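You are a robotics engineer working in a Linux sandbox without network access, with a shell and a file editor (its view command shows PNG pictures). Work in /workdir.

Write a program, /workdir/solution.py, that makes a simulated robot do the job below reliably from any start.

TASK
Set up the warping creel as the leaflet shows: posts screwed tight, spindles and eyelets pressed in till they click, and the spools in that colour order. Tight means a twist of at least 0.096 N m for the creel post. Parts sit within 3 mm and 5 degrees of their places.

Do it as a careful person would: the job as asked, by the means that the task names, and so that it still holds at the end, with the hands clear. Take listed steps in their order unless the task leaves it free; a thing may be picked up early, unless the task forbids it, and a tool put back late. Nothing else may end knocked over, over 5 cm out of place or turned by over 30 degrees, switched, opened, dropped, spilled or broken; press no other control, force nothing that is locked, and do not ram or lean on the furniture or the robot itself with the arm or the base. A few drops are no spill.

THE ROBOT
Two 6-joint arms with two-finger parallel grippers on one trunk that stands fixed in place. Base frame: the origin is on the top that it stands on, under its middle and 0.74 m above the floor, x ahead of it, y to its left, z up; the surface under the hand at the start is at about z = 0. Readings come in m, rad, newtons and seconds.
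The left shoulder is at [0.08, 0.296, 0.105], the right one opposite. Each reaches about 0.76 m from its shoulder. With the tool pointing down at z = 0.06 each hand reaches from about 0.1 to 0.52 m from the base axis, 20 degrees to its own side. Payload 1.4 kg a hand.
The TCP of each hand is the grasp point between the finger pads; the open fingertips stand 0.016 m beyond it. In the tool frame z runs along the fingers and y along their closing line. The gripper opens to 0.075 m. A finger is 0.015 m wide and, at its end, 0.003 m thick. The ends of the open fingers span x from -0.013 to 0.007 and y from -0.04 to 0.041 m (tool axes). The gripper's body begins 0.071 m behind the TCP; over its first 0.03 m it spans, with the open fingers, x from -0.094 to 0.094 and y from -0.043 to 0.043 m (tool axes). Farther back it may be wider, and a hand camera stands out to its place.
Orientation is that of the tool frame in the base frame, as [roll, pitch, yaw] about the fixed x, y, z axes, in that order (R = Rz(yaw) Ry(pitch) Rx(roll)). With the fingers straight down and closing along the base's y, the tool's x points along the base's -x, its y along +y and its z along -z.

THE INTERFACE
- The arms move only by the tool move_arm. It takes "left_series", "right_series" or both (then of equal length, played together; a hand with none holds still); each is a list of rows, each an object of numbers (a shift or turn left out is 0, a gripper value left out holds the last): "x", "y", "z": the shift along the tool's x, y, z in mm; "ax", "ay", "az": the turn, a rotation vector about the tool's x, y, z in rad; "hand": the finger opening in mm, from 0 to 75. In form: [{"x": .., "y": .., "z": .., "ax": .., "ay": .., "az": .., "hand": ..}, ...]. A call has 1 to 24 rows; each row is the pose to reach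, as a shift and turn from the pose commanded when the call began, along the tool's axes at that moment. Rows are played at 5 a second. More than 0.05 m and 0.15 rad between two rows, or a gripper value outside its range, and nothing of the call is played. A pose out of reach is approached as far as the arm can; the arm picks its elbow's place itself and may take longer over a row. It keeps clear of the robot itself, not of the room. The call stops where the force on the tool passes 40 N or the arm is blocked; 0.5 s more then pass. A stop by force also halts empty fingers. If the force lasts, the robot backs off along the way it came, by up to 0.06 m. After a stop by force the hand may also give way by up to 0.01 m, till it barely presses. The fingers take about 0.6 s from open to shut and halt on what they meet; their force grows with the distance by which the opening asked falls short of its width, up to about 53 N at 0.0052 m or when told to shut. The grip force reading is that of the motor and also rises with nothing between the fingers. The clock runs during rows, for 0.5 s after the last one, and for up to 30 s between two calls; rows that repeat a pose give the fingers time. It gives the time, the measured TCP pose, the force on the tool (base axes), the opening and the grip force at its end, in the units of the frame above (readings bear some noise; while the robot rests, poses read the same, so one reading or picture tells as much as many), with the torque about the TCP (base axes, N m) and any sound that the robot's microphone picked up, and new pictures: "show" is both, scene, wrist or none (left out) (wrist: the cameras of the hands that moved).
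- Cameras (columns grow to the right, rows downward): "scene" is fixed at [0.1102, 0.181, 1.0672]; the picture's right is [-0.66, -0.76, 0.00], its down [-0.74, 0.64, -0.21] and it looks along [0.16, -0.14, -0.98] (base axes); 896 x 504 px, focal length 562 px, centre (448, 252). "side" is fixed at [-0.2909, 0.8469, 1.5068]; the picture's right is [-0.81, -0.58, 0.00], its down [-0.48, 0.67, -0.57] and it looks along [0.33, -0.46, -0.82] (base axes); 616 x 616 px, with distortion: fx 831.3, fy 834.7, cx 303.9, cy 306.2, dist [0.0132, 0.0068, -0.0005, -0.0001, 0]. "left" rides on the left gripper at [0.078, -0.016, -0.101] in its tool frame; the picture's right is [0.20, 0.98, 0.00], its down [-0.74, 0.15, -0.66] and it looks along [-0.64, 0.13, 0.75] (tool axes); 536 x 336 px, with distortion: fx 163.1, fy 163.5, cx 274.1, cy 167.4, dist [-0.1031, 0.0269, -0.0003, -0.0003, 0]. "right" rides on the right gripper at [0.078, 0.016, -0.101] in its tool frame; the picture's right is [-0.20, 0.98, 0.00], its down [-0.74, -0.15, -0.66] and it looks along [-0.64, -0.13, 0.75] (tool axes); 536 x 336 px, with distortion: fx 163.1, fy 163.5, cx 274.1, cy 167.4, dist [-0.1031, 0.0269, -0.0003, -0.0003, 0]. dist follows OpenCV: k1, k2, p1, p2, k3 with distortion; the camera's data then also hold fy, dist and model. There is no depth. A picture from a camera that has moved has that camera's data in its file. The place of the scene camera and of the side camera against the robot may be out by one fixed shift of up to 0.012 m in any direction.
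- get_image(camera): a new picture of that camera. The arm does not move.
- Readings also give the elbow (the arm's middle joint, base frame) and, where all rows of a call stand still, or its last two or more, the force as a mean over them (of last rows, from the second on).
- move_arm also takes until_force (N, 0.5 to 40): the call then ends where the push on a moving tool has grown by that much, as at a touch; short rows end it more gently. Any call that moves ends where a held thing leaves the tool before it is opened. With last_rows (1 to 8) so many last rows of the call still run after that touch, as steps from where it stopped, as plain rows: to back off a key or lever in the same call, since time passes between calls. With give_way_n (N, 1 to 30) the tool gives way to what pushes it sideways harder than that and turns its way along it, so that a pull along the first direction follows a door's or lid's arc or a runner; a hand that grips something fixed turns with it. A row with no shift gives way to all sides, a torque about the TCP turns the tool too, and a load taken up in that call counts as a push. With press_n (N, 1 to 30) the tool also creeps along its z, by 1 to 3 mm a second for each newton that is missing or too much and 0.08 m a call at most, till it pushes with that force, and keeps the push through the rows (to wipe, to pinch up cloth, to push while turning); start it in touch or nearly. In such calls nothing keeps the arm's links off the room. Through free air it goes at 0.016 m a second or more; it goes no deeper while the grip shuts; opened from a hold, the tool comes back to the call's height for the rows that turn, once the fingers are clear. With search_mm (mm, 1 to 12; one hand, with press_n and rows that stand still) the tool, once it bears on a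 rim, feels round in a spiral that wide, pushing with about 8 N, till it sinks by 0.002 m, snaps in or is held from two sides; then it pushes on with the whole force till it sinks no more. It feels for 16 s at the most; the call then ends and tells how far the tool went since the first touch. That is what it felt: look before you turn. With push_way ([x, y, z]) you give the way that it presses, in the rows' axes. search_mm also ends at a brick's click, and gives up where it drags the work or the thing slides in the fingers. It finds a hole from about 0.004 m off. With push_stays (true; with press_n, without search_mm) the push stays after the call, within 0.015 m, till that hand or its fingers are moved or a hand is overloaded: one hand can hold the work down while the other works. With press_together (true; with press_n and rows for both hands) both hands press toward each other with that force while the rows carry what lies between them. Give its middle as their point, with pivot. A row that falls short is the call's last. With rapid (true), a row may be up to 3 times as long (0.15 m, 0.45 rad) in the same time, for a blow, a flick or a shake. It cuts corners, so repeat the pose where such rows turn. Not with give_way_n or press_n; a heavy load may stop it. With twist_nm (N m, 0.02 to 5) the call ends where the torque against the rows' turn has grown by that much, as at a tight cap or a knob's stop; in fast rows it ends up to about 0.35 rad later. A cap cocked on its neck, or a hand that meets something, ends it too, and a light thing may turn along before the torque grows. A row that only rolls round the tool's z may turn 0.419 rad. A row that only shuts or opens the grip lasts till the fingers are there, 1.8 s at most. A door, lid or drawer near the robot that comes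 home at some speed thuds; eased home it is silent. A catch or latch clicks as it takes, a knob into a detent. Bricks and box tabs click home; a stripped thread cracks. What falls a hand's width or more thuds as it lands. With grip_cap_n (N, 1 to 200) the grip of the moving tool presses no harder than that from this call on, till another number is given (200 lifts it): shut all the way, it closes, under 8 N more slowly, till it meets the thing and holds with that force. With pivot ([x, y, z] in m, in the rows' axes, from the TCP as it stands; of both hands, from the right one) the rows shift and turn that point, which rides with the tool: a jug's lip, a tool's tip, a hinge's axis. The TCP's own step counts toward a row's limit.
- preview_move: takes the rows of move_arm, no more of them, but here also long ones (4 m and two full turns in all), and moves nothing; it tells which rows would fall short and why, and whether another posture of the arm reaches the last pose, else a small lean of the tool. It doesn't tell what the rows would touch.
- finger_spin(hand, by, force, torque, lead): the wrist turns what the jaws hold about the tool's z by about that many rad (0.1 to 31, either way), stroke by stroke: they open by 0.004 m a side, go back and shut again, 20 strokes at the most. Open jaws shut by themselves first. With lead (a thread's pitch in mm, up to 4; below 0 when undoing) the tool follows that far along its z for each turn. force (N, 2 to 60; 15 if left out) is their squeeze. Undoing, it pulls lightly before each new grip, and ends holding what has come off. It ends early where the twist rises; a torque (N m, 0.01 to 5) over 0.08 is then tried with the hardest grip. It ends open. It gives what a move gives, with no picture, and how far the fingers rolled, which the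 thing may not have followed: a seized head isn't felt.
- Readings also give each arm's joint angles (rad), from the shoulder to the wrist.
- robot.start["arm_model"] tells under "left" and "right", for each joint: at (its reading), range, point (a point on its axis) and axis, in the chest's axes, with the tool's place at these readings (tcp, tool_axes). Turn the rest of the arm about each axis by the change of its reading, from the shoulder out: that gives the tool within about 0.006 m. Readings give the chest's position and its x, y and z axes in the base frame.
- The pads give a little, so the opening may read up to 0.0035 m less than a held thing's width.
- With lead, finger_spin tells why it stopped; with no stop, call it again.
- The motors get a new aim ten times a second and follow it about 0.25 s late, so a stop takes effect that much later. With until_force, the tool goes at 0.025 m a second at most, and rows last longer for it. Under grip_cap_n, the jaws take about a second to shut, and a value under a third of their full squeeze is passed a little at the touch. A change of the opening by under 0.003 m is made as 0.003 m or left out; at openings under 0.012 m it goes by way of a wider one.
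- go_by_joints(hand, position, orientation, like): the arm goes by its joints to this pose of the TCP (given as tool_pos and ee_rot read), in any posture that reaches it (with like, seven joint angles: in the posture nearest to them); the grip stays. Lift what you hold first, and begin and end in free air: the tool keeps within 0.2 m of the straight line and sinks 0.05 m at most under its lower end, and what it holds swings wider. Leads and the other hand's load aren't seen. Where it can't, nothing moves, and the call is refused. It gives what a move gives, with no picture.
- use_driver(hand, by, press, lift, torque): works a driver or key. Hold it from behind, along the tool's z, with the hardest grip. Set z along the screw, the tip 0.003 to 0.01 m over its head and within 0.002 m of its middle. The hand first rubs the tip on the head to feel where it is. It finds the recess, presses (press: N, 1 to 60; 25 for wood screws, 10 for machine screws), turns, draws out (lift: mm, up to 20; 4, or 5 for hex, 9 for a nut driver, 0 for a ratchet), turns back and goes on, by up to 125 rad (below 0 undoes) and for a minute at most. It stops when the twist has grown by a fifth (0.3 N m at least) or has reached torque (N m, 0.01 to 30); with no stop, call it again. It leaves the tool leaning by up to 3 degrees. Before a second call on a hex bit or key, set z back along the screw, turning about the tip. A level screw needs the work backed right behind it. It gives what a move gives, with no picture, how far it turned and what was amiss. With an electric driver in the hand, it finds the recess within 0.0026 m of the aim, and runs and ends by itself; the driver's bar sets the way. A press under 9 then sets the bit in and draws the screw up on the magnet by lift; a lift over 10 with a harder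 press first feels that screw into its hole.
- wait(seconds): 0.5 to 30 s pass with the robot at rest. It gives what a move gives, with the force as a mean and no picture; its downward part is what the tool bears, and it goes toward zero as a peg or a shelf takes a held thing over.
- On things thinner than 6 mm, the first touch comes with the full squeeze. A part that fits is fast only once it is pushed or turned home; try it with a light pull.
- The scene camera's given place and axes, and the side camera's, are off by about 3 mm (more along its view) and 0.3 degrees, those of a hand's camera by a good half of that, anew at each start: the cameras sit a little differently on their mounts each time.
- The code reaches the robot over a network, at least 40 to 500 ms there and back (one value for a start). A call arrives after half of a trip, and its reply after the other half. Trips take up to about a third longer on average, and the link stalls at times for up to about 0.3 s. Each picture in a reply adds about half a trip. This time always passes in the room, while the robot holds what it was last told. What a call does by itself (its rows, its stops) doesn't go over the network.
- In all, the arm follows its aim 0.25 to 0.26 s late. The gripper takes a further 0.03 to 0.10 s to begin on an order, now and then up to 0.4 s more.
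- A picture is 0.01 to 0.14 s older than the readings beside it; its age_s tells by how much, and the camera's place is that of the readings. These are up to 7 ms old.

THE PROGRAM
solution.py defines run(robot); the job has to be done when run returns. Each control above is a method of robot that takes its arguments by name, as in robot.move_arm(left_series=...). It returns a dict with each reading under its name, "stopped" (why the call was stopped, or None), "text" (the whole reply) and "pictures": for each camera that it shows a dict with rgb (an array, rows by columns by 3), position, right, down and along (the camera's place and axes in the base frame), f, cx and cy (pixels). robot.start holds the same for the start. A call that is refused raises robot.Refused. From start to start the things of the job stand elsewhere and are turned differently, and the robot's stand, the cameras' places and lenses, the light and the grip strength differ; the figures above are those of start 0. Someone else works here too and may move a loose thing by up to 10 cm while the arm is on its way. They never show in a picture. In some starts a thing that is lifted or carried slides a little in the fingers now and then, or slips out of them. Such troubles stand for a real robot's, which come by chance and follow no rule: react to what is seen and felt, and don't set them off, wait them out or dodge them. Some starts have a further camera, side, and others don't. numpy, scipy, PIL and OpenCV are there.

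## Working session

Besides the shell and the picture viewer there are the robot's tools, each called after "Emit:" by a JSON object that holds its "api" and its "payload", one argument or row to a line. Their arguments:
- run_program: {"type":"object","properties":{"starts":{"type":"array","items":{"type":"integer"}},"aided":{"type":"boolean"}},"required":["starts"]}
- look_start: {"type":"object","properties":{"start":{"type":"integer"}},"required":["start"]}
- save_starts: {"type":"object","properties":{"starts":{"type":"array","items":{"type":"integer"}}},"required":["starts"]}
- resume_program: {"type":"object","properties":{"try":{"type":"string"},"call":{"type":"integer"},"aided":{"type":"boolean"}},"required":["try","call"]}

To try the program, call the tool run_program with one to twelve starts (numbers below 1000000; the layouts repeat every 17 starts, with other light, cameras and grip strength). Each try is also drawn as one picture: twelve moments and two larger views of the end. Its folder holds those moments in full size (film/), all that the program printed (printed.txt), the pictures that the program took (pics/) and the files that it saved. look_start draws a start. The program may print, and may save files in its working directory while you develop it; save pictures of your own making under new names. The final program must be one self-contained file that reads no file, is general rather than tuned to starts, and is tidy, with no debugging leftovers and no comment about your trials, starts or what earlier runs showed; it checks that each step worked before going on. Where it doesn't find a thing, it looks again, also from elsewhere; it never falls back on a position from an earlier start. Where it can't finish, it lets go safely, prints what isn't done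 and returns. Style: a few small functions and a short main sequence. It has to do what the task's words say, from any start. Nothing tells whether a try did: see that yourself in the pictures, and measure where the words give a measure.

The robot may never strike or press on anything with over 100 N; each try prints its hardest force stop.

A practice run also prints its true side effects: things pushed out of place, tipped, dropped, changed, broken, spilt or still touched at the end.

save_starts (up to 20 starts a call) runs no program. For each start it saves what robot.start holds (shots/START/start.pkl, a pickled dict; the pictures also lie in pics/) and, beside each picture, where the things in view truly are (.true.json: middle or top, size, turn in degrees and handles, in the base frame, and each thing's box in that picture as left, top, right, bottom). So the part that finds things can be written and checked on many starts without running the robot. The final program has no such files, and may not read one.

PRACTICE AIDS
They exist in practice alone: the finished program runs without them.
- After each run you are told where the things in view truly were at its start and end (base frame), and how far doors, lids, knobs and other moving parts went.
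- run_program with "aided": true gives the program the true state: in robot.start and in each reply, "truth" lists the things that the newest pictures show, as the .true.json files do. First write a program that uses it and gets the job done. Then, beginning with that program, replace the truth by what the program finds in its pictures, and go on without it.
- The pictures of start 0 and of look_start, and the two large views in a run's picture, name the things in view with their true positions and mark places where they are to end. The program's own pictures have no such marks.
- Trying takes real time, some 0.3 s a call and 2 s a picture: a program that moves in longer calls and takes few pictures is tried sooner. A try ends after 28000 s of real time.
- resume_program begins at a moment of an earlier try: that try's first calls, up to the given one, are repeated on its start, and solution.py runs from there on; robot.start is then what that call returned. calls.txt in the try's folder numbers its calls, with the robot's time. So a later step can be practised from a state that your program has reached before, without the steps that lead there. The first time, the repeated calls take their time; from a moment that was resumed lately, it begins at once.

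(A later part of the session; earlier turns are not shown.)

```bash
cd /workdir; cat src/e_plan.py src/f_grasp.py
```

```text
from d_arm import *

# ---------------------------------------------------------------- keeping clear

DOWN = np.diag([-1.0, 1, -1, 1])
TRANSIT = 25 * MM
WEIGHTS = np.array([1, 1, 1, 0.5, 0.5, 0.25])


def ball_gap(a, a_radii, b, b_radii):
    square = (a * a).sum(-1)[..., None] + (b * b).sum(-1)[..., None, :] - 2 * a @ np.swapaxes(b, -1, -2)
    return (np.sqrt(np.maximum(square, 0)) - a_radii[:, None] - b_radii).min((-1, -2))


def solid_gap(things, centres, radii, limit=0.06):
    """For each set of balls the least gap to the things and the table, up to a limit."""
    gaps = np.minimum(centres[..., 2] - radii, limit)
    reach = np.array([centres.reshape(-1, 3).min(0), centres.reshape(-1, 3).max(0)]) + np.outer([-1, 1], [radii.max() + limit] * 3)
    for thing in things:
        m, (lo, hi) = thing.pose, thing.shape.bounds
        if (np.abs(apply(m, (lo + hi) / 2) - reach.mean(0)) > (np.abs(m[:3, :3]) @ (hi - lo) + reach[1] - reach[0]) / 2).any():
            continue
        local = apply(inv(m), centres)
        near = np.maximum(lo - local, local - hi).max(-1) - radii < gaps
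        gaps[near] = np.minimum(gaps[near], thing.shape.distance(local[near]) - np.broadcast_to(radii, near.shape)[near])
    return gaps.min(-1)


def clearance(arm, q, opening=None, ignore=(), load=None, alone=False):
    """Least gap of the arm to anything, at postures q; load is a shape and its pose in the hand."""
    frames, world = arm.frames(q), arm.world
    things = [thing for thing in world.things if thing not in ignore and thing is not arm.held]
    hand = hand_balls(arm.side, arm.opening if opening is None else opening)
    hand[2 * len(FINGER):, 3] += 4 * MM
    if load:
        balls = load[0].balls
        hand = np.vstack([hand, np.c_[apply(load[1], balls[:, :3]), balls[:, 3]]])
    centres, radii = apply(frames[-1], hand[:, :3]), hand[:, 3]
    links = np.concatenate([apply(frames[i], balls[:, :3]) for i, balls in LINK_BALLS.items()], -2)
    link_radii = np.concatenate([balls[:, 3] for balls in LINK_BALLS.values()])
    outer = (hand[:, 2] > -0.125) & ((np.arange(len(hand)) % 3 == 0) | (radii > 0.015))
    gaps = [solid_gap(things, centres, radii),
            solid_gap([thing for thing in things if thing.kind != 'foot'], links, link_radii + 10 * MM),
            ball_gap(centres[:, outer], radii[outer], links[:, :10], link_radii[:10] + 12 * MM * (np.arange(10) < 4))]
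    if not alone:
        gaps.append(ball_gap(np.concatenate([centres[:, outer], links], 1), np.r_[radii[outer], link_radii] + 20 * MM,
                             *(part[::2] for part in arm.other.balls(arm.other.q))))
    return np.min(gaps, 0)


def load_of(arm):
    return arm.held and (arm.held.shape, inv(arm.hand.pose) @ arm.held.pose)


def room(q):
    """Angle left to a joint's limit, a stretched elbow or a wrist near the shoulder's axis; negative beyond them."""
    wrist = (LINKS[1, 0] + LINKS[2, 2] * np.sin(q[..., 1]) + norm(LINKS[3]) * np.sin(q[..., 1] + q[..., 2] + 1.3306)
             + LINKS[4, 0] * np.cos(q[..., 1:4].sum(-1)))
    return np.fmin(joint_room(q), np.minimum(3 * (wrist - 0.035), q[..., 2] + 1.17))


def usable(q):
    return room(q) > 0.015


def detours(arm, start, goal):
    """Postures that a way from start to goal might pass through."""
    rng, tools = np.random.default_rng(0), []
    for m in (arm.tool(start), arm.tool(goal)):
        inward = unit((SHOULDER[arm.side] - m[:3, 3]) * [1, 1, 0])
        tools += [pose(Z * up + back * inward) @ m for up in (0.04, 0.08, 0.14, 0.2) for back in (0, 0.05)]
        tools += [m @ pose(step) for step in (-0.05 * X, 0.09 * X, -0.05 * Z, -0.09 * Z)]
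    return np.vstack([np.clip(arm.posture(np.array(tools)), LOW + 0.05, HIGH - 0.05),
                      [q - up * np.array([0, 1, 0.3, 0, 0, 0]) for q in (start, goal, (start + goal) / 2) for up in (0.15, 0.3, 0.5)],
                      start + rng.uniform(-0.2, 1.2, (60, 6)) * (goal - start) + rng.normal([0, -0.3, -0.2, 0, 0, 0], 0.25, (60, 6))])


def route(arm, goal, margin, slope):
    """Corners of a way through free air to a posture, or None; the gap kept grows by slope from both ends."""
    load, ends = load_of(arm), np.array([arm.q, goal])
    gaps, places = clearance(arm, ends, load=load), forward(ends, arm.side)

    def free(a, b):
        q = np.linspace(a, b, 3 * len(arm.sweep(a, b)) + 4)
        m = forward(q, arm.side)[:, None]
        away = norm((m - places)[..., :3, 3], axis=-1) + 0.03 * norm((m - places)[..., :3, :3], axis=(-1, -2))
        wanted = np.minimum((gaps - 4 * MM + slope * away).min(1), margin)
        return (usable(q) | (away.min(1) < 0.05)).all() and all(
            (clearance(arm, q[k::3], load=load) >= wanted[k::3]).all() for k in (1, 2, 0))

    if free(*ends):
        return [goal]
    vias = detours(arm, *ends)
    vias = vias[usable(vias)]
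    points = np.vstack([ends, vias[clearance(arm, vias, load=load) > 0.6 * margin]])
    length = norm((points[:, None] - points) * WEIGHTS, axis=-1) ** 1.3 + 0.1
    checked = np.eye(len(points), dtype=bool)
    for _ in range(150):
        way, before = [1], dijkstra(length, indices=0, return_predecessors=True)[1]
        while way[0] > 0:
            way.insert(0, before[way[0]])
        if way[0] < 0:
            break
        for a, b in zip(way, way[1:]):
            if not (checked[a, b] or free(points[a], points[b])):
                length[a, b] = length[b, a] = 0
                break
            checked[a, b] = checked[b, a] = True
        else:
            return list(points[way[1:]])
    return None


def travel(arm, goal):
    """Go through free air to a posture; tells whether the arm got there."""
    if joint_room(goal) <= 0:
        return False
    for margin, slope, step in ((TRANSIT, 0.2, 35 * MM), (0.5 * TRANSIT, 0.06, 18 * MM)):
        corners = route(arm, goal, margin, slope)
        if corners:
            rows = [q for a, b in zip([arm.q] + corners, corners) for q in (*arm.sweep(a, b, step), b)]
            last_leg = goal - [arm.q, *corners][-2]
            if not arm.play(rows):
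                return False
            arm.learn(last_leg)
            return True
    return False


def set_opening(arm, opening):
    """Give the empty hand an opening, at a place that has room for it; tells whether it could."""
    if abs(opening - arm.opening) < 2 * MM:
        return True
    places = np.vstack([arm.q, detours(arm, arm.q, arm.q)])
    gaps = np.min([clearance(arm, np.nan_to_num(places), each) for each in np.linspace(arm.opening, opening, 5)], 0)
    return (gaps[0] > 8 * MM or any(travel(arm, q) for q in places[usable(places) & (gaps > 15 * MM)][:3])) and arm.grip(opening, 30)


def effort(arm, q):
    return norm((q - arm.q) * WEIGHTS, axis=-1)


def aloft(arm, q):
    """Which postures keep the arm well clear of what is known, and above small things that aren't."""
    centres, radii = arm.balls(q)
    return (clearance(arm, q, load=load_of(arm)) > TRANSIT) & ((centres[..., 2] - radii).min(1) > 0.045)


def hidden(arm, points, eyes):
    """For each eye the share of the points that things or the other arm hide from it."""
    (centres, radii), count = arm.other.balls(arm.other.q), 0
    for point in points:
        rays = unit(eyes - point)
        along = np.maximum(rays @ (centres - point).T, 0)
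        behind_arm = np.square(centres - point).sum(1) - along ** 2 < (radii + 0.06 * along + 2 * MM) ** 2
        count = count + (behind_arm.any(1) | (arm.world.cast(point, rays)[0] < norm(eyes - point, axis=1)))
    return count / len(points)


def viewpoints(arm, points, distances, others, sideways=False):
    """Free postures, the best first, from which the hand's camera sees points, and from another side than other eyes."""
    rng, n, target = arm.world.rng, 9000 if sideways else 1500, points[0]
    lean, away = rng.uniform(0.5, 1.55, n) if sideways else 0.7 * np.sqrt(rng.uniform(0, 1, n)), rng.uniform(*distances, n)
    eye = pose(target, heading(rng.uniform(0, 2 * np.pi, n)) * lean[:, None]) @ about_z(rng.uniform(0, 2 * np.pi, n)) @ pose(Z * away[:, None])
    aside = rng.normal([-0.4, 0, 0], [0.06, 0.3 if sideways else 0.1, 0], (n, 3))
    q = arm.posture(eye @ DOWN @ pose((0, 0, 0), aside) @ inv(arm.camera.local))
    good = np.flatnonzero(room(q) > 0.08)[:n // 12]
    good = good[[free for i in range(0, len(good), 100) for free in aloft(arm, q[good[i:i + 100]])]]
    rays = eye[good, :3, 2]
    cost = 0.2 * effort(arm, q[good]) + 4 * hidden(arm, points, eye[good, :3, 3]) + 8 * away[good] + (1 - rays[:, 2]) * (not sideways)
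    for other in others:
        cost += 3 * np.maximum((0.95 if sideways else 0.45) - norm(np.cross(rays, unit(other - target)), axis=1), 0)
    return q[good[np.argsort(cost)]]
from e_plan import *

# ---------------------------------------------------------------- choosing a grasp

PAD, HOVER, LIFT = -3 * MM, 12 * MM, 25 * MM
Grip = namedtuple('Grip', 'spots reaches width spare force entry release tilt endwise', defaults=[False])
# For each kind of thing: the spots (x, z) at which to hold it, how far beyond the TCP these may lie, its width, the spare
# opening, the squeeze, its heights over home as it enters its seat and as it is let go, and its tilt when put down.
GRIPS = {'post': Grip([(0, z) for z in (0.12, 0.135, 0.1, 0.08)], (0.006, 0.0105), 0.02, 0.022, 50, 0.011, 0.004, 90 * DEG),
         'spindle': Grip([(0, z) for z in (0.035, 0.02, 0.05, 0.07)], (0.008, 0.0115), 0.012, 0.016, 50, 0.017, 0.003, 95.3 * DEG),
         'eyelet': Grip([(0, 0.0065), (0, 0.0085)], (0.007, 0.009, 0.011), 0.019, 0.012, 45, 0.014, 0.005, 90 * DEG),
         'rail': Grip([(x, 0.011) for x in (0, 0.03, -0.03, 0.06, -0.06, 0.09, -0.09, 0.115, -0.115, 0.135, -0.135)],
                      (0.008,), 0.03, 0.014, 55, 0.012, 0.003, 0),
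         **dict.fromkeys(COLOURS, Grip([(0, z) for z in (0.05, 0.06, 0.035)], (0.006,), 0.046, 0.014, 25, 0.088, 0.002, 0))}
# Grips that serve only to get a thing out of a tight place.
MAKESHIFTS = {'eyelet': [GRIPS['eyelet']._replace(spots=[(0, -0.008), (0, -0.011)], width=0.012, spare=0.014),
                         GRIPS['eyelet']._replace(spots=[(0, -0.001)], width=0.026, endwise=True)]}
# The hold is the tool in the frame of the thing, once that frame is turned by the turn.
Grasp = namedtuple('Grasp', 'merit arm grip hold opening turn')


def grasp_pose(spot, lean, reach, endwise=False):
    """The tool in the frame of a thing that it holds."""
    return pose((spot[0], 0, spot[1]), X * np.pi / 2 * endwise) @ pose((0, 0, 0), Y * lean) @ DOWN @ pose((-PAD, 0, -reach))


def fits_hand(thing, holds):
    return thing.shape.distance(apply(holds, PALM[:, :3])).min(-1) > 0.016


def ease(arm, tools, opening, rise, ignore, least):
    """How well each of these tool poses, and the way straight up from it, suits the arm; -inf where it won't do."""
    merit = np.full(tools.shape[:-2], -np.inf)
    good = (np.abs(tools[..., 2, 1]) < 0.4) & (tools[..., 2, 2] < 0.1)
    good[good] = joint_room(inverse(inv(arm.foot()) @ tools[good], arm.side)) > -0.1
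    if not good.any():
        return merit
    q = arm.posture(pose(Z * np.array([0, 3 * MM, rise / 2, rise])[:, None, None]) @ tools[good])
    spare, gaps = room(q).min(0), np.zeros(q.shape[:2])
    fine = spare > 0.015
    for k in range(4):
        for part in np.array_split(np.flatnonzero(fine), fine.sum() // 200 + 1) if fine.any() else []:
            gaps[k, part] = clearance(arm, q[k, part], opening, ignore, alone=True)
        fine &= gaps[k] > least
    value = (np.interp(gaps[1:].min(0) / MM, [-5, 5, 15], [-5, 5.5, 6.5]) + np.interp(spare, [0, 0.08, 0.16], [-4.5, 0.8, 1.5])
             - 3 * np.abs(tools[good][:, 2, 1]) - tools[good][:, 2, 2])
    value -= sum(4 * (norm(q[0] - shunned, axis=1) < 0.35) for shunned in arm.shunned)
    merit[good] = np.where(fine, value, -np.inf)
    return merit


def rate(arm, thing, grip, places, holds, spare=0.7, rise=LIFT, step=10, least=0.5 * MM):
    """For each place of a thing and each hold, the merit of the best turn of the thing, and that turn."""
    turns = about_z(np.arange(0, 360, step if thing.shape.rods else 180) * DEG)
    if thing.shape.boxes:
        turns = np.vstack([turns @ pose((0, 0, 0), X * roll * DEG) for roll in (0, 3, -3, 6, -6)])
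    merit = ease(arm, places[..., None, None, :, :] @ turns @ holds[:, None], grip.width + spare * grip.spare, rise, [thing], least)
    merit -= 30 * np.abs(turns[:, 2, 1])
    return merit.max(-1), turns[merit.argmax(-1)]


def rate_at_seat(arm, thing, seat, holds, **options):
    grip = GRIPS[thing.kind]
    return rate(arm, thing, grip, seat.at(grip.release), holds, rise=grip.entry + HOVER - grip.release, **options)


class Reach:
    """The ways in which one arm can take a thing from where it is, with one grip."""

    def __init__(self, arm, thing, grip):
        self.arm, self.thing, self.grip = arm, thing, grip
        holds, cost, reach = map(np.array, zip(*[
            (grasp_pose(spot, lean * DEG, reach, grip.endwise), 0.3 * i + 150 * reach, reach) for i, spot in enumerate(grip.spots)
            for reach in grip.reaches for lean in ([0] if grip.endwise else range(-140, 141, 5))]))
        clear = fits_hand(thing, holds)
        self.holds, self.cost, self.plain = holds[clear], cost[clear], np.flatnonzero(reach[clear] == reach.max())

    @cached_property
    def picks(self):
        """The merit and turn of each hold where the thing is, and the opening; in a tight place that is narrower."""
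        best, where = None, self.thing.pose
        for spare, least in ((1, 0.5 * MM), (0.4, 0), (0.3, -2 * MM)):
            merit, turns = rate(self.arm, self.thing, self.grip, where, self.holds, spare, LIFT, 20 if where[2, 2] > 0.9 else 10, least)
            merit = merit - self.cost - 3 * (1 - spare)
            if best is None or merit.max() > best[0].max():
                best = merit, turns, self.grip.width + spare * self.grip.spare
            if best[0].max() > 1:
                break
        return best

    def grasp(self, merit, i):
        return Grasp(merit, self.arm, self.grip, self.holds[i], self.picks[2], self.picks[1][i])

    def direct(self, seat):
        """The best grasp that takes the thing to its seat, or None."""
        picks, best = self.picks[0], None
        order = np.argsort(-picks)[:np.isfinite(picks).sum()]
        for batch in np.array_split(order, len(order) // 16 + 1) if len(order) else []:
            if best and best.merit > picks[batch[0]] + 8:
                break
            merit = picks[batch] + rate_at_seat(self.arm, self.thing, seat, self.holds[batch])[0]
            if merit.max() > (best.merit if best else -np.inf):
                best = self.grasp(merit.max(), batch[merit.argmax()])
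        return best

    def varied(self, merits):
        """A few of the best holds, no two with the same lean."""
        chosen = []
        for i in np.argsort(-merits)[:np.isfinite(merits).sum()]:
            if (self.holds[chosen, :3, 2] @ self.holds[i, :3, 2] < np.cos(12 * DEG)).all():
                chosen.append(i)
        return np.array(chosen[:8 if self.grip.tilt else 3], int)


def resting_places(thing, n=400):
    """Poses in which a thing can be put down in the open, on the bare table or in a tray."""
    world, ground, size = thing.world, Ground(thing.world), norm(np.diff(thing.shape.bounds, axis=0))
    height = ground.at(GRID)
    flat = (world.bare & (height == 0)) | (np.abs(height - TRAY_FLOOR) < MM)
    spots = GRID[cv2.distanceTransform(flat.astype(np.uint8), cv2.DIST_L2, 3) * CELL > min(size / 2 + 0.02, 0.05)]
    spots = spots[np.min([norm(spots - at, axis=1) for at in SHOULDER.values()], 0) < 0.5]
    spots = spots[world.rng.integers(len(spots), size=n)]
    places = np.c_[spots[:, :2], world.rng.uniform(0, 2 * np.pi, n), [GRIPS[thing.kind].tilt] * n, np.ones(n)]
    places[:, :2] -= heading(places[:, 2])[:, :2] * np.sin(places[:, 3:4]) * thing.shape.bounds.mean(0)[2]
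    poses, balls = ground.rest(thing.shape, places), thing.shape.balls
    others = [other for other in world.things if other is not thing]
    level = poses[:, 2, 3] - ground.at(spots) < 0.016
    return poses[level & (solid_gap(others, apply(poses, balls[:, :3]) + 0.008 * Z, balls[:, 3]) > 0.006)]


def rate_at_rest(arm, thing, grip, places, holds, **options):
    return rate(arm, thing, grip, places, holds, step=20 if grip.endwise else 180 if grip.tilt else 40, **options)


def by_way_of_rest(reaches, makeshifts, seat):
    """Grasps that take a thing to a resting place from which it can be taken to its seat, each with that place."""
    thing, grip = reaches[0].thing, reaches[0].grip
    places = resting_places(thing)
    onward = np.full(len(places), -np.inf)
    for reach in reaches:
        puts = np.full(len(reach.cost), -np.inf)
        puts[reach.plain] = rate_at_seat(reach.arm, thing, seat, reach.holds[reach.plain], step=20)[0] - reach.cost[reach.plain]
        holds = reach.varied(puts)
        if len(holds):
            onward = np.maximum(onward, (rate_at_rest(reach.arm, thing, grip, places, reach.holds[holds], spare=1)[0] + puts[holds]).max(1))
    onward -= 2 * norm(places[:, :3, 3] - thing.pose[:3, 3], axis=1)
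    options = []
    for batch in np.array_split(np.argsort(-onward), len(places) // 40 + 1):
        for reach in reaches + makeshifts:
            holds = reach.varied(reach.picks[0])
            if len(holds):
                puts = rate_at_rest(reach.arm, thing, reach.grip, places[batch], reach.holds[holds])[0]
                merit = onward[batch, None] + reach.picks[0][holds] + puts - (18 if reach in reaches else 20)
                i, k = np.unravel_index(merit.argmax(), merit.shape)
                options.append((reach.grasp(merit[i, k], holds[k]), places[batch[i]]))
        if any(np.isfinite(grasp.merit) for grasp, _ in options):
            break
    return options


def plan(thing, seat):
    """A grasp for a thing, and the place at which it is to be put down first, if it can't go straight to its seat."""
    reaches, makeshifts = ([Reach(arm, thing, grip) for arm in thing.world.arms for grip in grips]
                           for grips in ([GRIPS[thing.kind]], MAKESHIFTS.get(thing.kind, [])))
    options = [(grasp, None) for grasp in (reach.direct(seat) for reach in reaches) if grasp]
    if not any(grasp.merit > 10 for grasp, _ in options):
        options += by_way_of_rest(reaches, makeshifts, seat)
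    return max((option for option in options if np.isfinite(option[0].merit)), key=lambda option: option[0].merit, default=(None, None))


def stand_off(arm, tool, opening, distance=0.035):
    """The pose near this one from which the open hand has the clearest straight way to it."""
    ways = unit(np.array([Z, -tool[:3, 2], Z - tool[:3, 2], tool[:3, 0], tool[:3, 0] + Z, -tool[:3, 0] + Z, -tool[:3, 0]]))
    poses = pose(ways[:, None] * np.linspace(0.25, 1, 4)[:, None] * distance) @ tool
    q = arm.posture(poses)
    gaps = np.where(usable(q), clearance(arm, np.nan_to_num(q).reshape(-1, 6), opening).reshape(-1, 4), -1)
    merit = np.minimum(gaps.min(1), 4 * MM) + 0.1 * np.minimum(gaps[:, -1], 10 * MM) - 0.1 * MM * np.arange(len(ways))
    return poses[merit.argmax(), -1] if merit.max() > -0.5 else tool


def stroke(arm, post, hold):
    """The longest run of postures in which the hand turns clockwise with a post."""
    q = arm.posture(post.pose @ about_z(-np.arange(0, 720, 6.5) * DEG) @ hold)
    good = room(q) > 0.03
    if good.any():
        good[good] = clearance(arm, q[good], 0.04, [post], alone=True) > 6 * MM
    return q[max((run[good[run]] for run in np.split(np.arange(len(q)), np.flatnonzero(~good))), key=len)]


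def turning_hold(post):
    """The arm and the hold that give the longest strokes with a post."""
    holds = [grasp_pose((0, height), lean * DEG, 0) for lean in (0, -8, -16, -24, 8, 16, 24) for height in (0.125, 0.11, 0.09)]
    return max(((arm, hold) for arm in post.world.arms for hold in holds if fits_hand(post, hold)),
               key=lambda option: min(len(stroke(option[0], post, option[1])), 30) - 15 * abs(option[1][0, 2]))


def yielding(arm, q, point):
    """How far beyond postures q the joints have to be aimed for each newton that bears down on a point."""
    moments = joint_moments(link_frames(q, arm.side), apply(inv(arm.foot()), point), -Z)
    return moments * (1 / STIFFNESS + np.abs(arm.error[12:18]))


def push_poses(arm, point, n=2500):
    """Tool poses about a point in which the shut fingertips can bear down on it, and what each costs."""
    rng = arm.world.rng
    turns = pose((0, 0, 0), heading(rng.uniform(0, 2 * np.pi, n)) * rng.uniform(0, 1.1, (n, 1))) @ about_z(rng.uniform(0, 2 * np.pi, n)) @ DOWN
    tools = turns @ pose(np.clip(5 * turns[:, 2, :3], -1, 1) * [0.007, 0.003, 0] - [-0.002, 0, 0.016])
    q = arm.posture(pose(point + np.array([0, 0.016])[:, None, None] * Z) @ tools)
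    good = (room(q) > 0.03).all(0)
    tools, q = tools[good], q[0, good]
    give = yielding(arm, q, point) if len(q) else q
    cost = np.where(joint_room(q + 25 * give) > 0.02, 35 * norm(give, axis=1) + 0.1 * tools[:, 2, 2], np.inf)
    cost += 0.1 * (joint_room(q + 35 * give) < 0.02) + sum(0.1 * (norm(q - shunned, axis=1) < 0.35) for shunned in arm.shunned)
    best = np.argsort(cost)[:min(np.isfinite(cost).sum(), 40)]
    return [(cost[i], arm, tools[i]) for i in best if clearance(arm, arm.posture(pose(point + 0.012 * Z) @ tools[i])[None], 0, alone=True) > 7 * MM]
```

```bash
cd /workdir; cat src/g_look.py src/i_main.py
```

```text
from f_grasp import *

# ---------------------------------------------------------------- looking

FIXTURES = ('base', 'spindle board', 'spool board')
PARTS = ('rail', 'post', 'post', *COLOURS, *['spindle'] * 4, *['eyelet'] * 4)
LOST, SLIDE = -4, spread(2.5, 0.1, 2.5, 0.1, 2.5, 0.1)
# The share of its outline that a find has to show, where that isn't the usual one.
PLAIN = {**dict.fromkeys(FIXTURES, 0.42), **dict.fromkeys(('blue', 'red', 'yellow'), 0.15)}
PARKED = np.array([1, -0.6, 0, 1.4, 0, 0])
# Where the leaflet draws the spools, from left to right, in two of its panels.
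DRAWN = np.array([[(0, -0.1256 - 0.0168 * i, 0.203 - 0.0025 * i), (0, -0.0234 - 0.0172 * i, 0.0685 - 0.0023 * i)] for i in range(4)])


class Snag(Exception):
    """A step didn't work out."""


def need(condition, complaint):
    if not condition:
        raise Snag(complaint)


class Shop(World):
    """The robot and the things of the job."""

    def __init__(self, robot):
        super().__init__()
        self.robot, self.rng, self.bare = robot, np.random.default_rng(0), np.zeros(GRID.shape[:2], bool)
        self.arms, self.phantoms = [Arm(self, robot, side) for side in SHOULDER], []
        self.scene = Node(self, picture_pose(robot.start['pictures']['scene']), spread(7, 7, 7, 0.3, 0.3, 0.5))
        for kind in ('mast', 'unseen'):
            Node(self, np.eye(4), kind=kind)
        for kind in (*FIXTURES, 'label', 'leaflet', 'wall', *PARTS):
            Node(self, kind=kind)
        self.base = self['base']

    def __getitem__(self, kind):
        return next(node for node in self.nodes if node.kind == kind)

    def missing(self, kind):
        return [node for node in self.nodes if node.kind == kind and not node.known]

    def loose(self, kinds=PARTS):
        return [thing for thing in self.things if thing.kind in kinds and thing.parent is None]

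    def suspect(self, thing):
        """Allow that a fixture has been pushed or a held thing has slid a long way; tells whether the thing is such."""
        if thing.kind in FIXTURES:
            self.forget(thing, 1, spread(10, 10, 0, 0, 0, 2.5))
        holders = [arm for arm in self.arms if arm.held is thing]
        for arm in holders:
            self.forget(arm.hand, 1, 4 * HAND_DOUBT)
            self.doubt(thing, 3 * SLIDE, arm.hand.pose)
        return thing.kind in FIXTURES or bool(holders)

    def look(self, arm=None, picture=None):
        """Take a picture with a hand's camera, else the scene camera, and bring the model into line with it."""
        name = arm.side if arm else 'scene'
        view = View(picture or self.robot.get_image(camera=name)['pictures'][name], arm.camera if arm else self.scene)
        for each in self.arms:
            view.hide(np.c_[each.balls(each.q)])
        things = [thing for thing in self.seen if thing.kind != 'leaflet' or self['unseen'].known]
        view.tally = self.fit(view, things, self.suspect) if things else {}
        if view.fitted:
            self.bare |= bare_table(view)
            for thing, (expected, shown) in view.tally.items():
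                thing.trust = min(thing.trust + shown - 0.17 * expected, 2)
        if arm:
            view.camera = None
        return view


def park(arm):
    """Fold the arm up out of the way; tells whether it got there."""
    goal = PARKED * np.r_[np.sign(SHOULDER[arm.side][1]), np.ones(5)]
    return norm(goal - arm.q) < 0.1 or travel(arm, goal) or travel(arm, goal * np.r_[0, np.ones(5)])


def turn_of(arm):
    """Make room for this arm."""
    park(arm.other)
    return arm


def view_of(shop, point, distance, arm=None, views=()):
    """Views (one or none) of a point by a hand's camera, if possible from another side than these views."""
    arms = [arm] if arm else sorted(shop.arms, key=lambda arm: norm(point - SHOULDER[arm.side]))
    for more, arm in itertools.product((0, 0.05, 0.1, 0.2), arms):
        if norm(point - SHOULDER[arm.side]) < 0.8:
            for q in viewpoints(turn_of(arm), [point + 0.02 * Z], [distance + more - 0.02] * 2, [view.pose[:3, 3] for view in views])[:2]:
                if travel(arm, q):
                    view = shop.look(arm)
                    return [view] if view.fitted or sum(expected for expected, _ in view.tally.values()) < 30 else []
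    return []


def close_views(shop, point):
    """Views of a point from close by and from two sides."""
    views = view_of(shop, point, 0.19)
    return views + view_of(shop, point, 0.19, views=views)


def overview(shop):
    """A view by the scene camera, with both arms out of its way."""
    for arm in shop.arms:
        park(arm)
    return shop.look()


def middle(thing):
    return apply(thing.pose, thing.shape.bounds.mean(0))


def settle(thing, where, size):
    """Put a thing at rest at a pose that is good to about size mm and degrees."""
    flat = spread(1, 1, 0, 0, 0, 0.4) if thing.shape.boxes else spread(1, 1, 0.2, 0.3, 0.3, 0)
    centre = pose(apply(where, thing.shape.bounds.mean(0)))
    thing.place(where, size * (flat if where[2, 2] > 0.9995 else spread(1, 1, 0.7, 1, 1, 1)), axes=centre)


def slide_into_place(thing, views, flips=(0,)):
    """Slide a long rod along its axis, and with flips turn it end for end, to where the views show it best."""
    def merit(local):
        thing.local = local
        return sum(Edges(thing.world, view, [thing]).tally()[0] @ [-0.2, 1] for view in views)

    start, length = thing.local, thing.shape.bounds[:, 2].sum()
    best = max((start @ pose(Z * (shift * MM + flip * length), X * np.pi * flip) for flip in flips for shift in range(-14, 15)), key=merit)
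    log('   slide', twist(inv(start) @ best) / spread(*[1] * 6), merit(best) - merit(start))
    thing.local = best if merit(best) > merit(start) + 3 / len(flips) else start


def refit(thing, views, where):
    settle(thing, where, 1.5)
    for view in views:
        thing.world.fit(view, [thing])


def trial(thing, views, where, weight):
    """How well views agree with a thing that is fitted to them from this pose on."""
    before = thing.world.state()
    refit(thing, views, where)
    expected, shown = sum(Edges(thing.world, view, [thing]).tally()[0] for view in views)
    thing.world.restore(before)
    return np.sqrt(weight) * shown - 0.2 * expected


def locate(shop, kind, views):
    """Put the missing things of a kind where these views show them; gives the place of a find too faint to count."""
    search = views and shop.missing(kind) and Search(shop, [view.follow() for view in views], kind)
    for thing in shop.missing(kind) if search else []:
        where, expected, shown = search.best()
        log('   locate', kind, where[:3, 3] / MM, where[:3, 2], '%.0f %.2f' % (shown, shown / (expected + 1e-9)))
        if shown < max(PLAIN.get(kind, 0.32) * expected, 12 if kind == 'eyelet' else 20):
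            return where[:3, 3] if shown > 0.25 * expected else None
        if kind == 'eyelet':
            where = max(search.rivals(where), key=lambda rival: trial(thing, views, *rival))[0]
        refit(thing, views, where)
        if kind == 'post' and thing.pose[2, 2] < 0.9:
            slide_into_place(thing, views, (0, 1))
        settle(thing, thing.pose, 1.2)


def hunt(shop, kind, near, views, enough=1):
    """Look from above, after each faint find, and ever wider round a place, till enough loose things of a kind are known."""
    spiral = (np.clip(near + 0.08 * np.sqrt(i) * heading(2.4 * i), [0.1, -0.55, 0], [0.5, 0.85, 0]) for i in itertools.count())
    hints, later = [], []
    for turn in range(24):
        hint = locate(shop, kind, views + later[-6:])
        if len(shop.loose([kind])) >= enough:
            return
        if turn == 16:
            shop.phantoms.clear()
        if turn % 8 == 0:
            views = [view for view in views if not view.camera] + [overview(shop)]
        elif hint is not None and all(norm(hint - old) > 0.03 for old in hints):
            hints.append(hint)
            later += close_views(shop, hint)
        else:
            later += view_of(shop, next(spiral), 0.24) + view_of(shop, next(spiral), 0.24)
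    raise Snag('no %s is to be seen' % kind)


def shades(shop, views, points):
    """The mean colour of each row of points, by the views that show them; NaN if none does."""
    total, count = 0, 0
    for view in views:
        pixels, sight = view.follow().project(points), points - view.pose[:3, 3]
        depth, away = shop.cast(view.pose[:3, 3], unit(sight).reshape(-1, 3))[0].reshape(sight.shape[:2]), norm(sight, axis=2)
        weight = (view.shows(pixels) * (depth > away - 5 * MM) * (view.focal[0] / away) ** 2)[..., None]
        total, count = total + (weight * view.sample(view.balanced(), pixels)).sum(1), count + weight.sum(1)
    return total / np.where(count > 0, count, np.nan)


def find_front(shop, views):
    """Turn the model of the base so that its label lies where the views show it."""
    label = SHAPES['label'].edges[:, :3] * [0.5, 0.9, 1] + SHAPES['label'].bounds.mean(0) * [0.5, 0, 0]
    for _ in range(4):
        front, back = shades(shop, views, apply(shop.base.pose, [label, label * [-1, 1, 1]]))[:, 2]
        log('   front', front, back)
        if abs(front - back) > 0.2:
            shop.base.place(shop.base.pose @ about_z(np.pi * (back > front)), np.zeros(6))
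            return shop['label'].place(shop.base.pose, np.zeros(6), shop.base)
        views = view_of(shop, middle(shop.base), 0.34, views=views) or views
    raise Snag("the base's label is not to be seen")


def read_leaflet(shop, views):
    """The colours of the spools, from left to right, as the leaflet draws them."""
    points = apply(shop['leaflet'].pose, (DRAWN[:, :, None] + Z * np.array([[-3], [0], [3]]) * MM).reshape(4, -1, 3))
    for _ in range(5):
        tints = chroma(shades(shop, views, points))
        tints -= tints.mean(0)
        fits = sorted((np.sum(unit(tints.ravel()) * TINTS[[COLOUR[name] for name in order]].ravel()), order)
                      for order in itertools.permutations(COLOURS))
        log('   leaflet', fits[-1], fits[-2][0])
        if fits[-1][0] > 1.02 * fits[-2][0] > 1:
            return fits[-1][1]
        views = views + view_of(shop, points.mean((0, 1)), 0.3, views=views)
    raise Snag('the leaflet cannot be read')


def survey(shop):
    """Find the fixtures and the tall parts from high above; gives the order of the colours."""
    views = [shop.look(picture=shop.robot.start['pictures']['scene'])]
    for arm in shop.arms:
        arm.play(arm.sweep(arm.q, arm.q - [0, 0.55, 0, 0, 0, 0]), rest=0)
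    views.append(overview(shop))
    for kind in FIXTURES[::-1]:
        hunt(shop, kind, np.array([0.3, 0.15, 0]), views)
    shop.forget(shop.base, 0, np.zeros(6))
    for arm in shop.arms[::-1]:
        board = min((middle(shop[kind]) for kind in FIXTURES[1:]), key=lambda at: -at[1] * SHOULDER[arm.side][1])
        for share in (0.55, 0.1, 1.1):
            views += view_of(shop, share * board + (1 - share) * middle(shop.base), 0.36, arm, views[-1:])
    find_front(shop, views)
    for kind in ('leaflet', 'rail', 'post', *COLOURS):
        hunt(shop, kind, home(shop, kind), views, PARTS.count(kind) or 1)
    locate(shop, 'spindle', views)
    sheet = shop['leaflet'].pose
    shop['wall'].place(frame(sheet[:3, 3], sheet[:3, 0], Z), np.zeros(6))
    order = read_leaflet(shop, views)
    shop['unseen'].known = False
    return order


def home(shop, kind):
    """Where things of a kind are first looked for."""
    if kind == 'leaflet':
        return apply(shop.base.pose, 0.2 * X)
    return middle(shop['spool board' if kind in (*COLOURS, 'eyelet') else 'spindle board'])


def catch_up(shop, views):
    """Find those things again that the pictures no longer show at their places."""
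    for thing in shop.loose((*FIXTURES, *PARTS)):
        if thing.trust < LOST:
            log('   lost', thing.kind, thing.trust)
            before, count, thing.known = thing.pose, len(shop.loose([thing.kind])), False
            hunt(shop, thing.kind, before[:3, 3], views, 0 if thing.kind in ('spindle', 'eyelet') else count)
            if thing is shop.base and thing.pose[:3, 0] @ before[:3, 0] < 0:
                settle(thing, thing.pose @ about_z(np.pi), 1.2)


def covered(thing):
    """Whether another loose thing lies on this one."""
    balls = thing.shape.balls
    raised = apply(thing.pose, balls[:, :3]) + Z * np.array([8, 16, 24])[:, None, None] * MM
    return solid_gap([other for other in thing.world.loose() if other is not thing], raised, balls[:, 3]).min() < -2 * MM


def fetch(shop, kind):
    """A loose thing of a kind that lies free, just seen from close by."""
    for _ in range(8):
        if not shop.loose([kind]):
            lost = shop.missing(kind)[0]
            hunt(shop, kind, middle(lost) if lost.pose[:3, 3].any() else home(shop, kind), [])
        thing = min(shop.loose([kind]), key=lambda thing: (covered(thing), thing.tries))
        spot, tries, thing.tries = middle(thing), thing.tries, 0
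        settle(thing, thing.pose, 2)
        views = close_views(shop, spot)
        if views and (kind in ('spindle', 'eyelet') or thing.pose[2, 2] < 0.9):
            thing.known = False
            locate(shop, kind, views)
        catch_up(shop, views)
        near = [other for other in shop.loose([kind]) if norm(middle(other) - spot) < 0.02]
        for thing in near[:1]:
            thing.tries = tries + 1
            if views and not covered(thing):
                return thing
    raise Snag('no %s can be made out' % kind)
from h_skill import *

# ---------------------------------------------------------------- the job


def run(robot):
    shop, seats = Shop(robot), []
    try:
        seats = seats_of(shop.base, survey(shop))
        for seat in seats:
            mount(shop, seat)
        print('The creel is set up.')
    except Snag as snag:
        print('Not finished, as %s. Still to be mounted: %s.' % (snag, ', '.join(s.kind for s in seats if not s.done) or 'all parts'))
    finally:
        clear_hands(shop)
```

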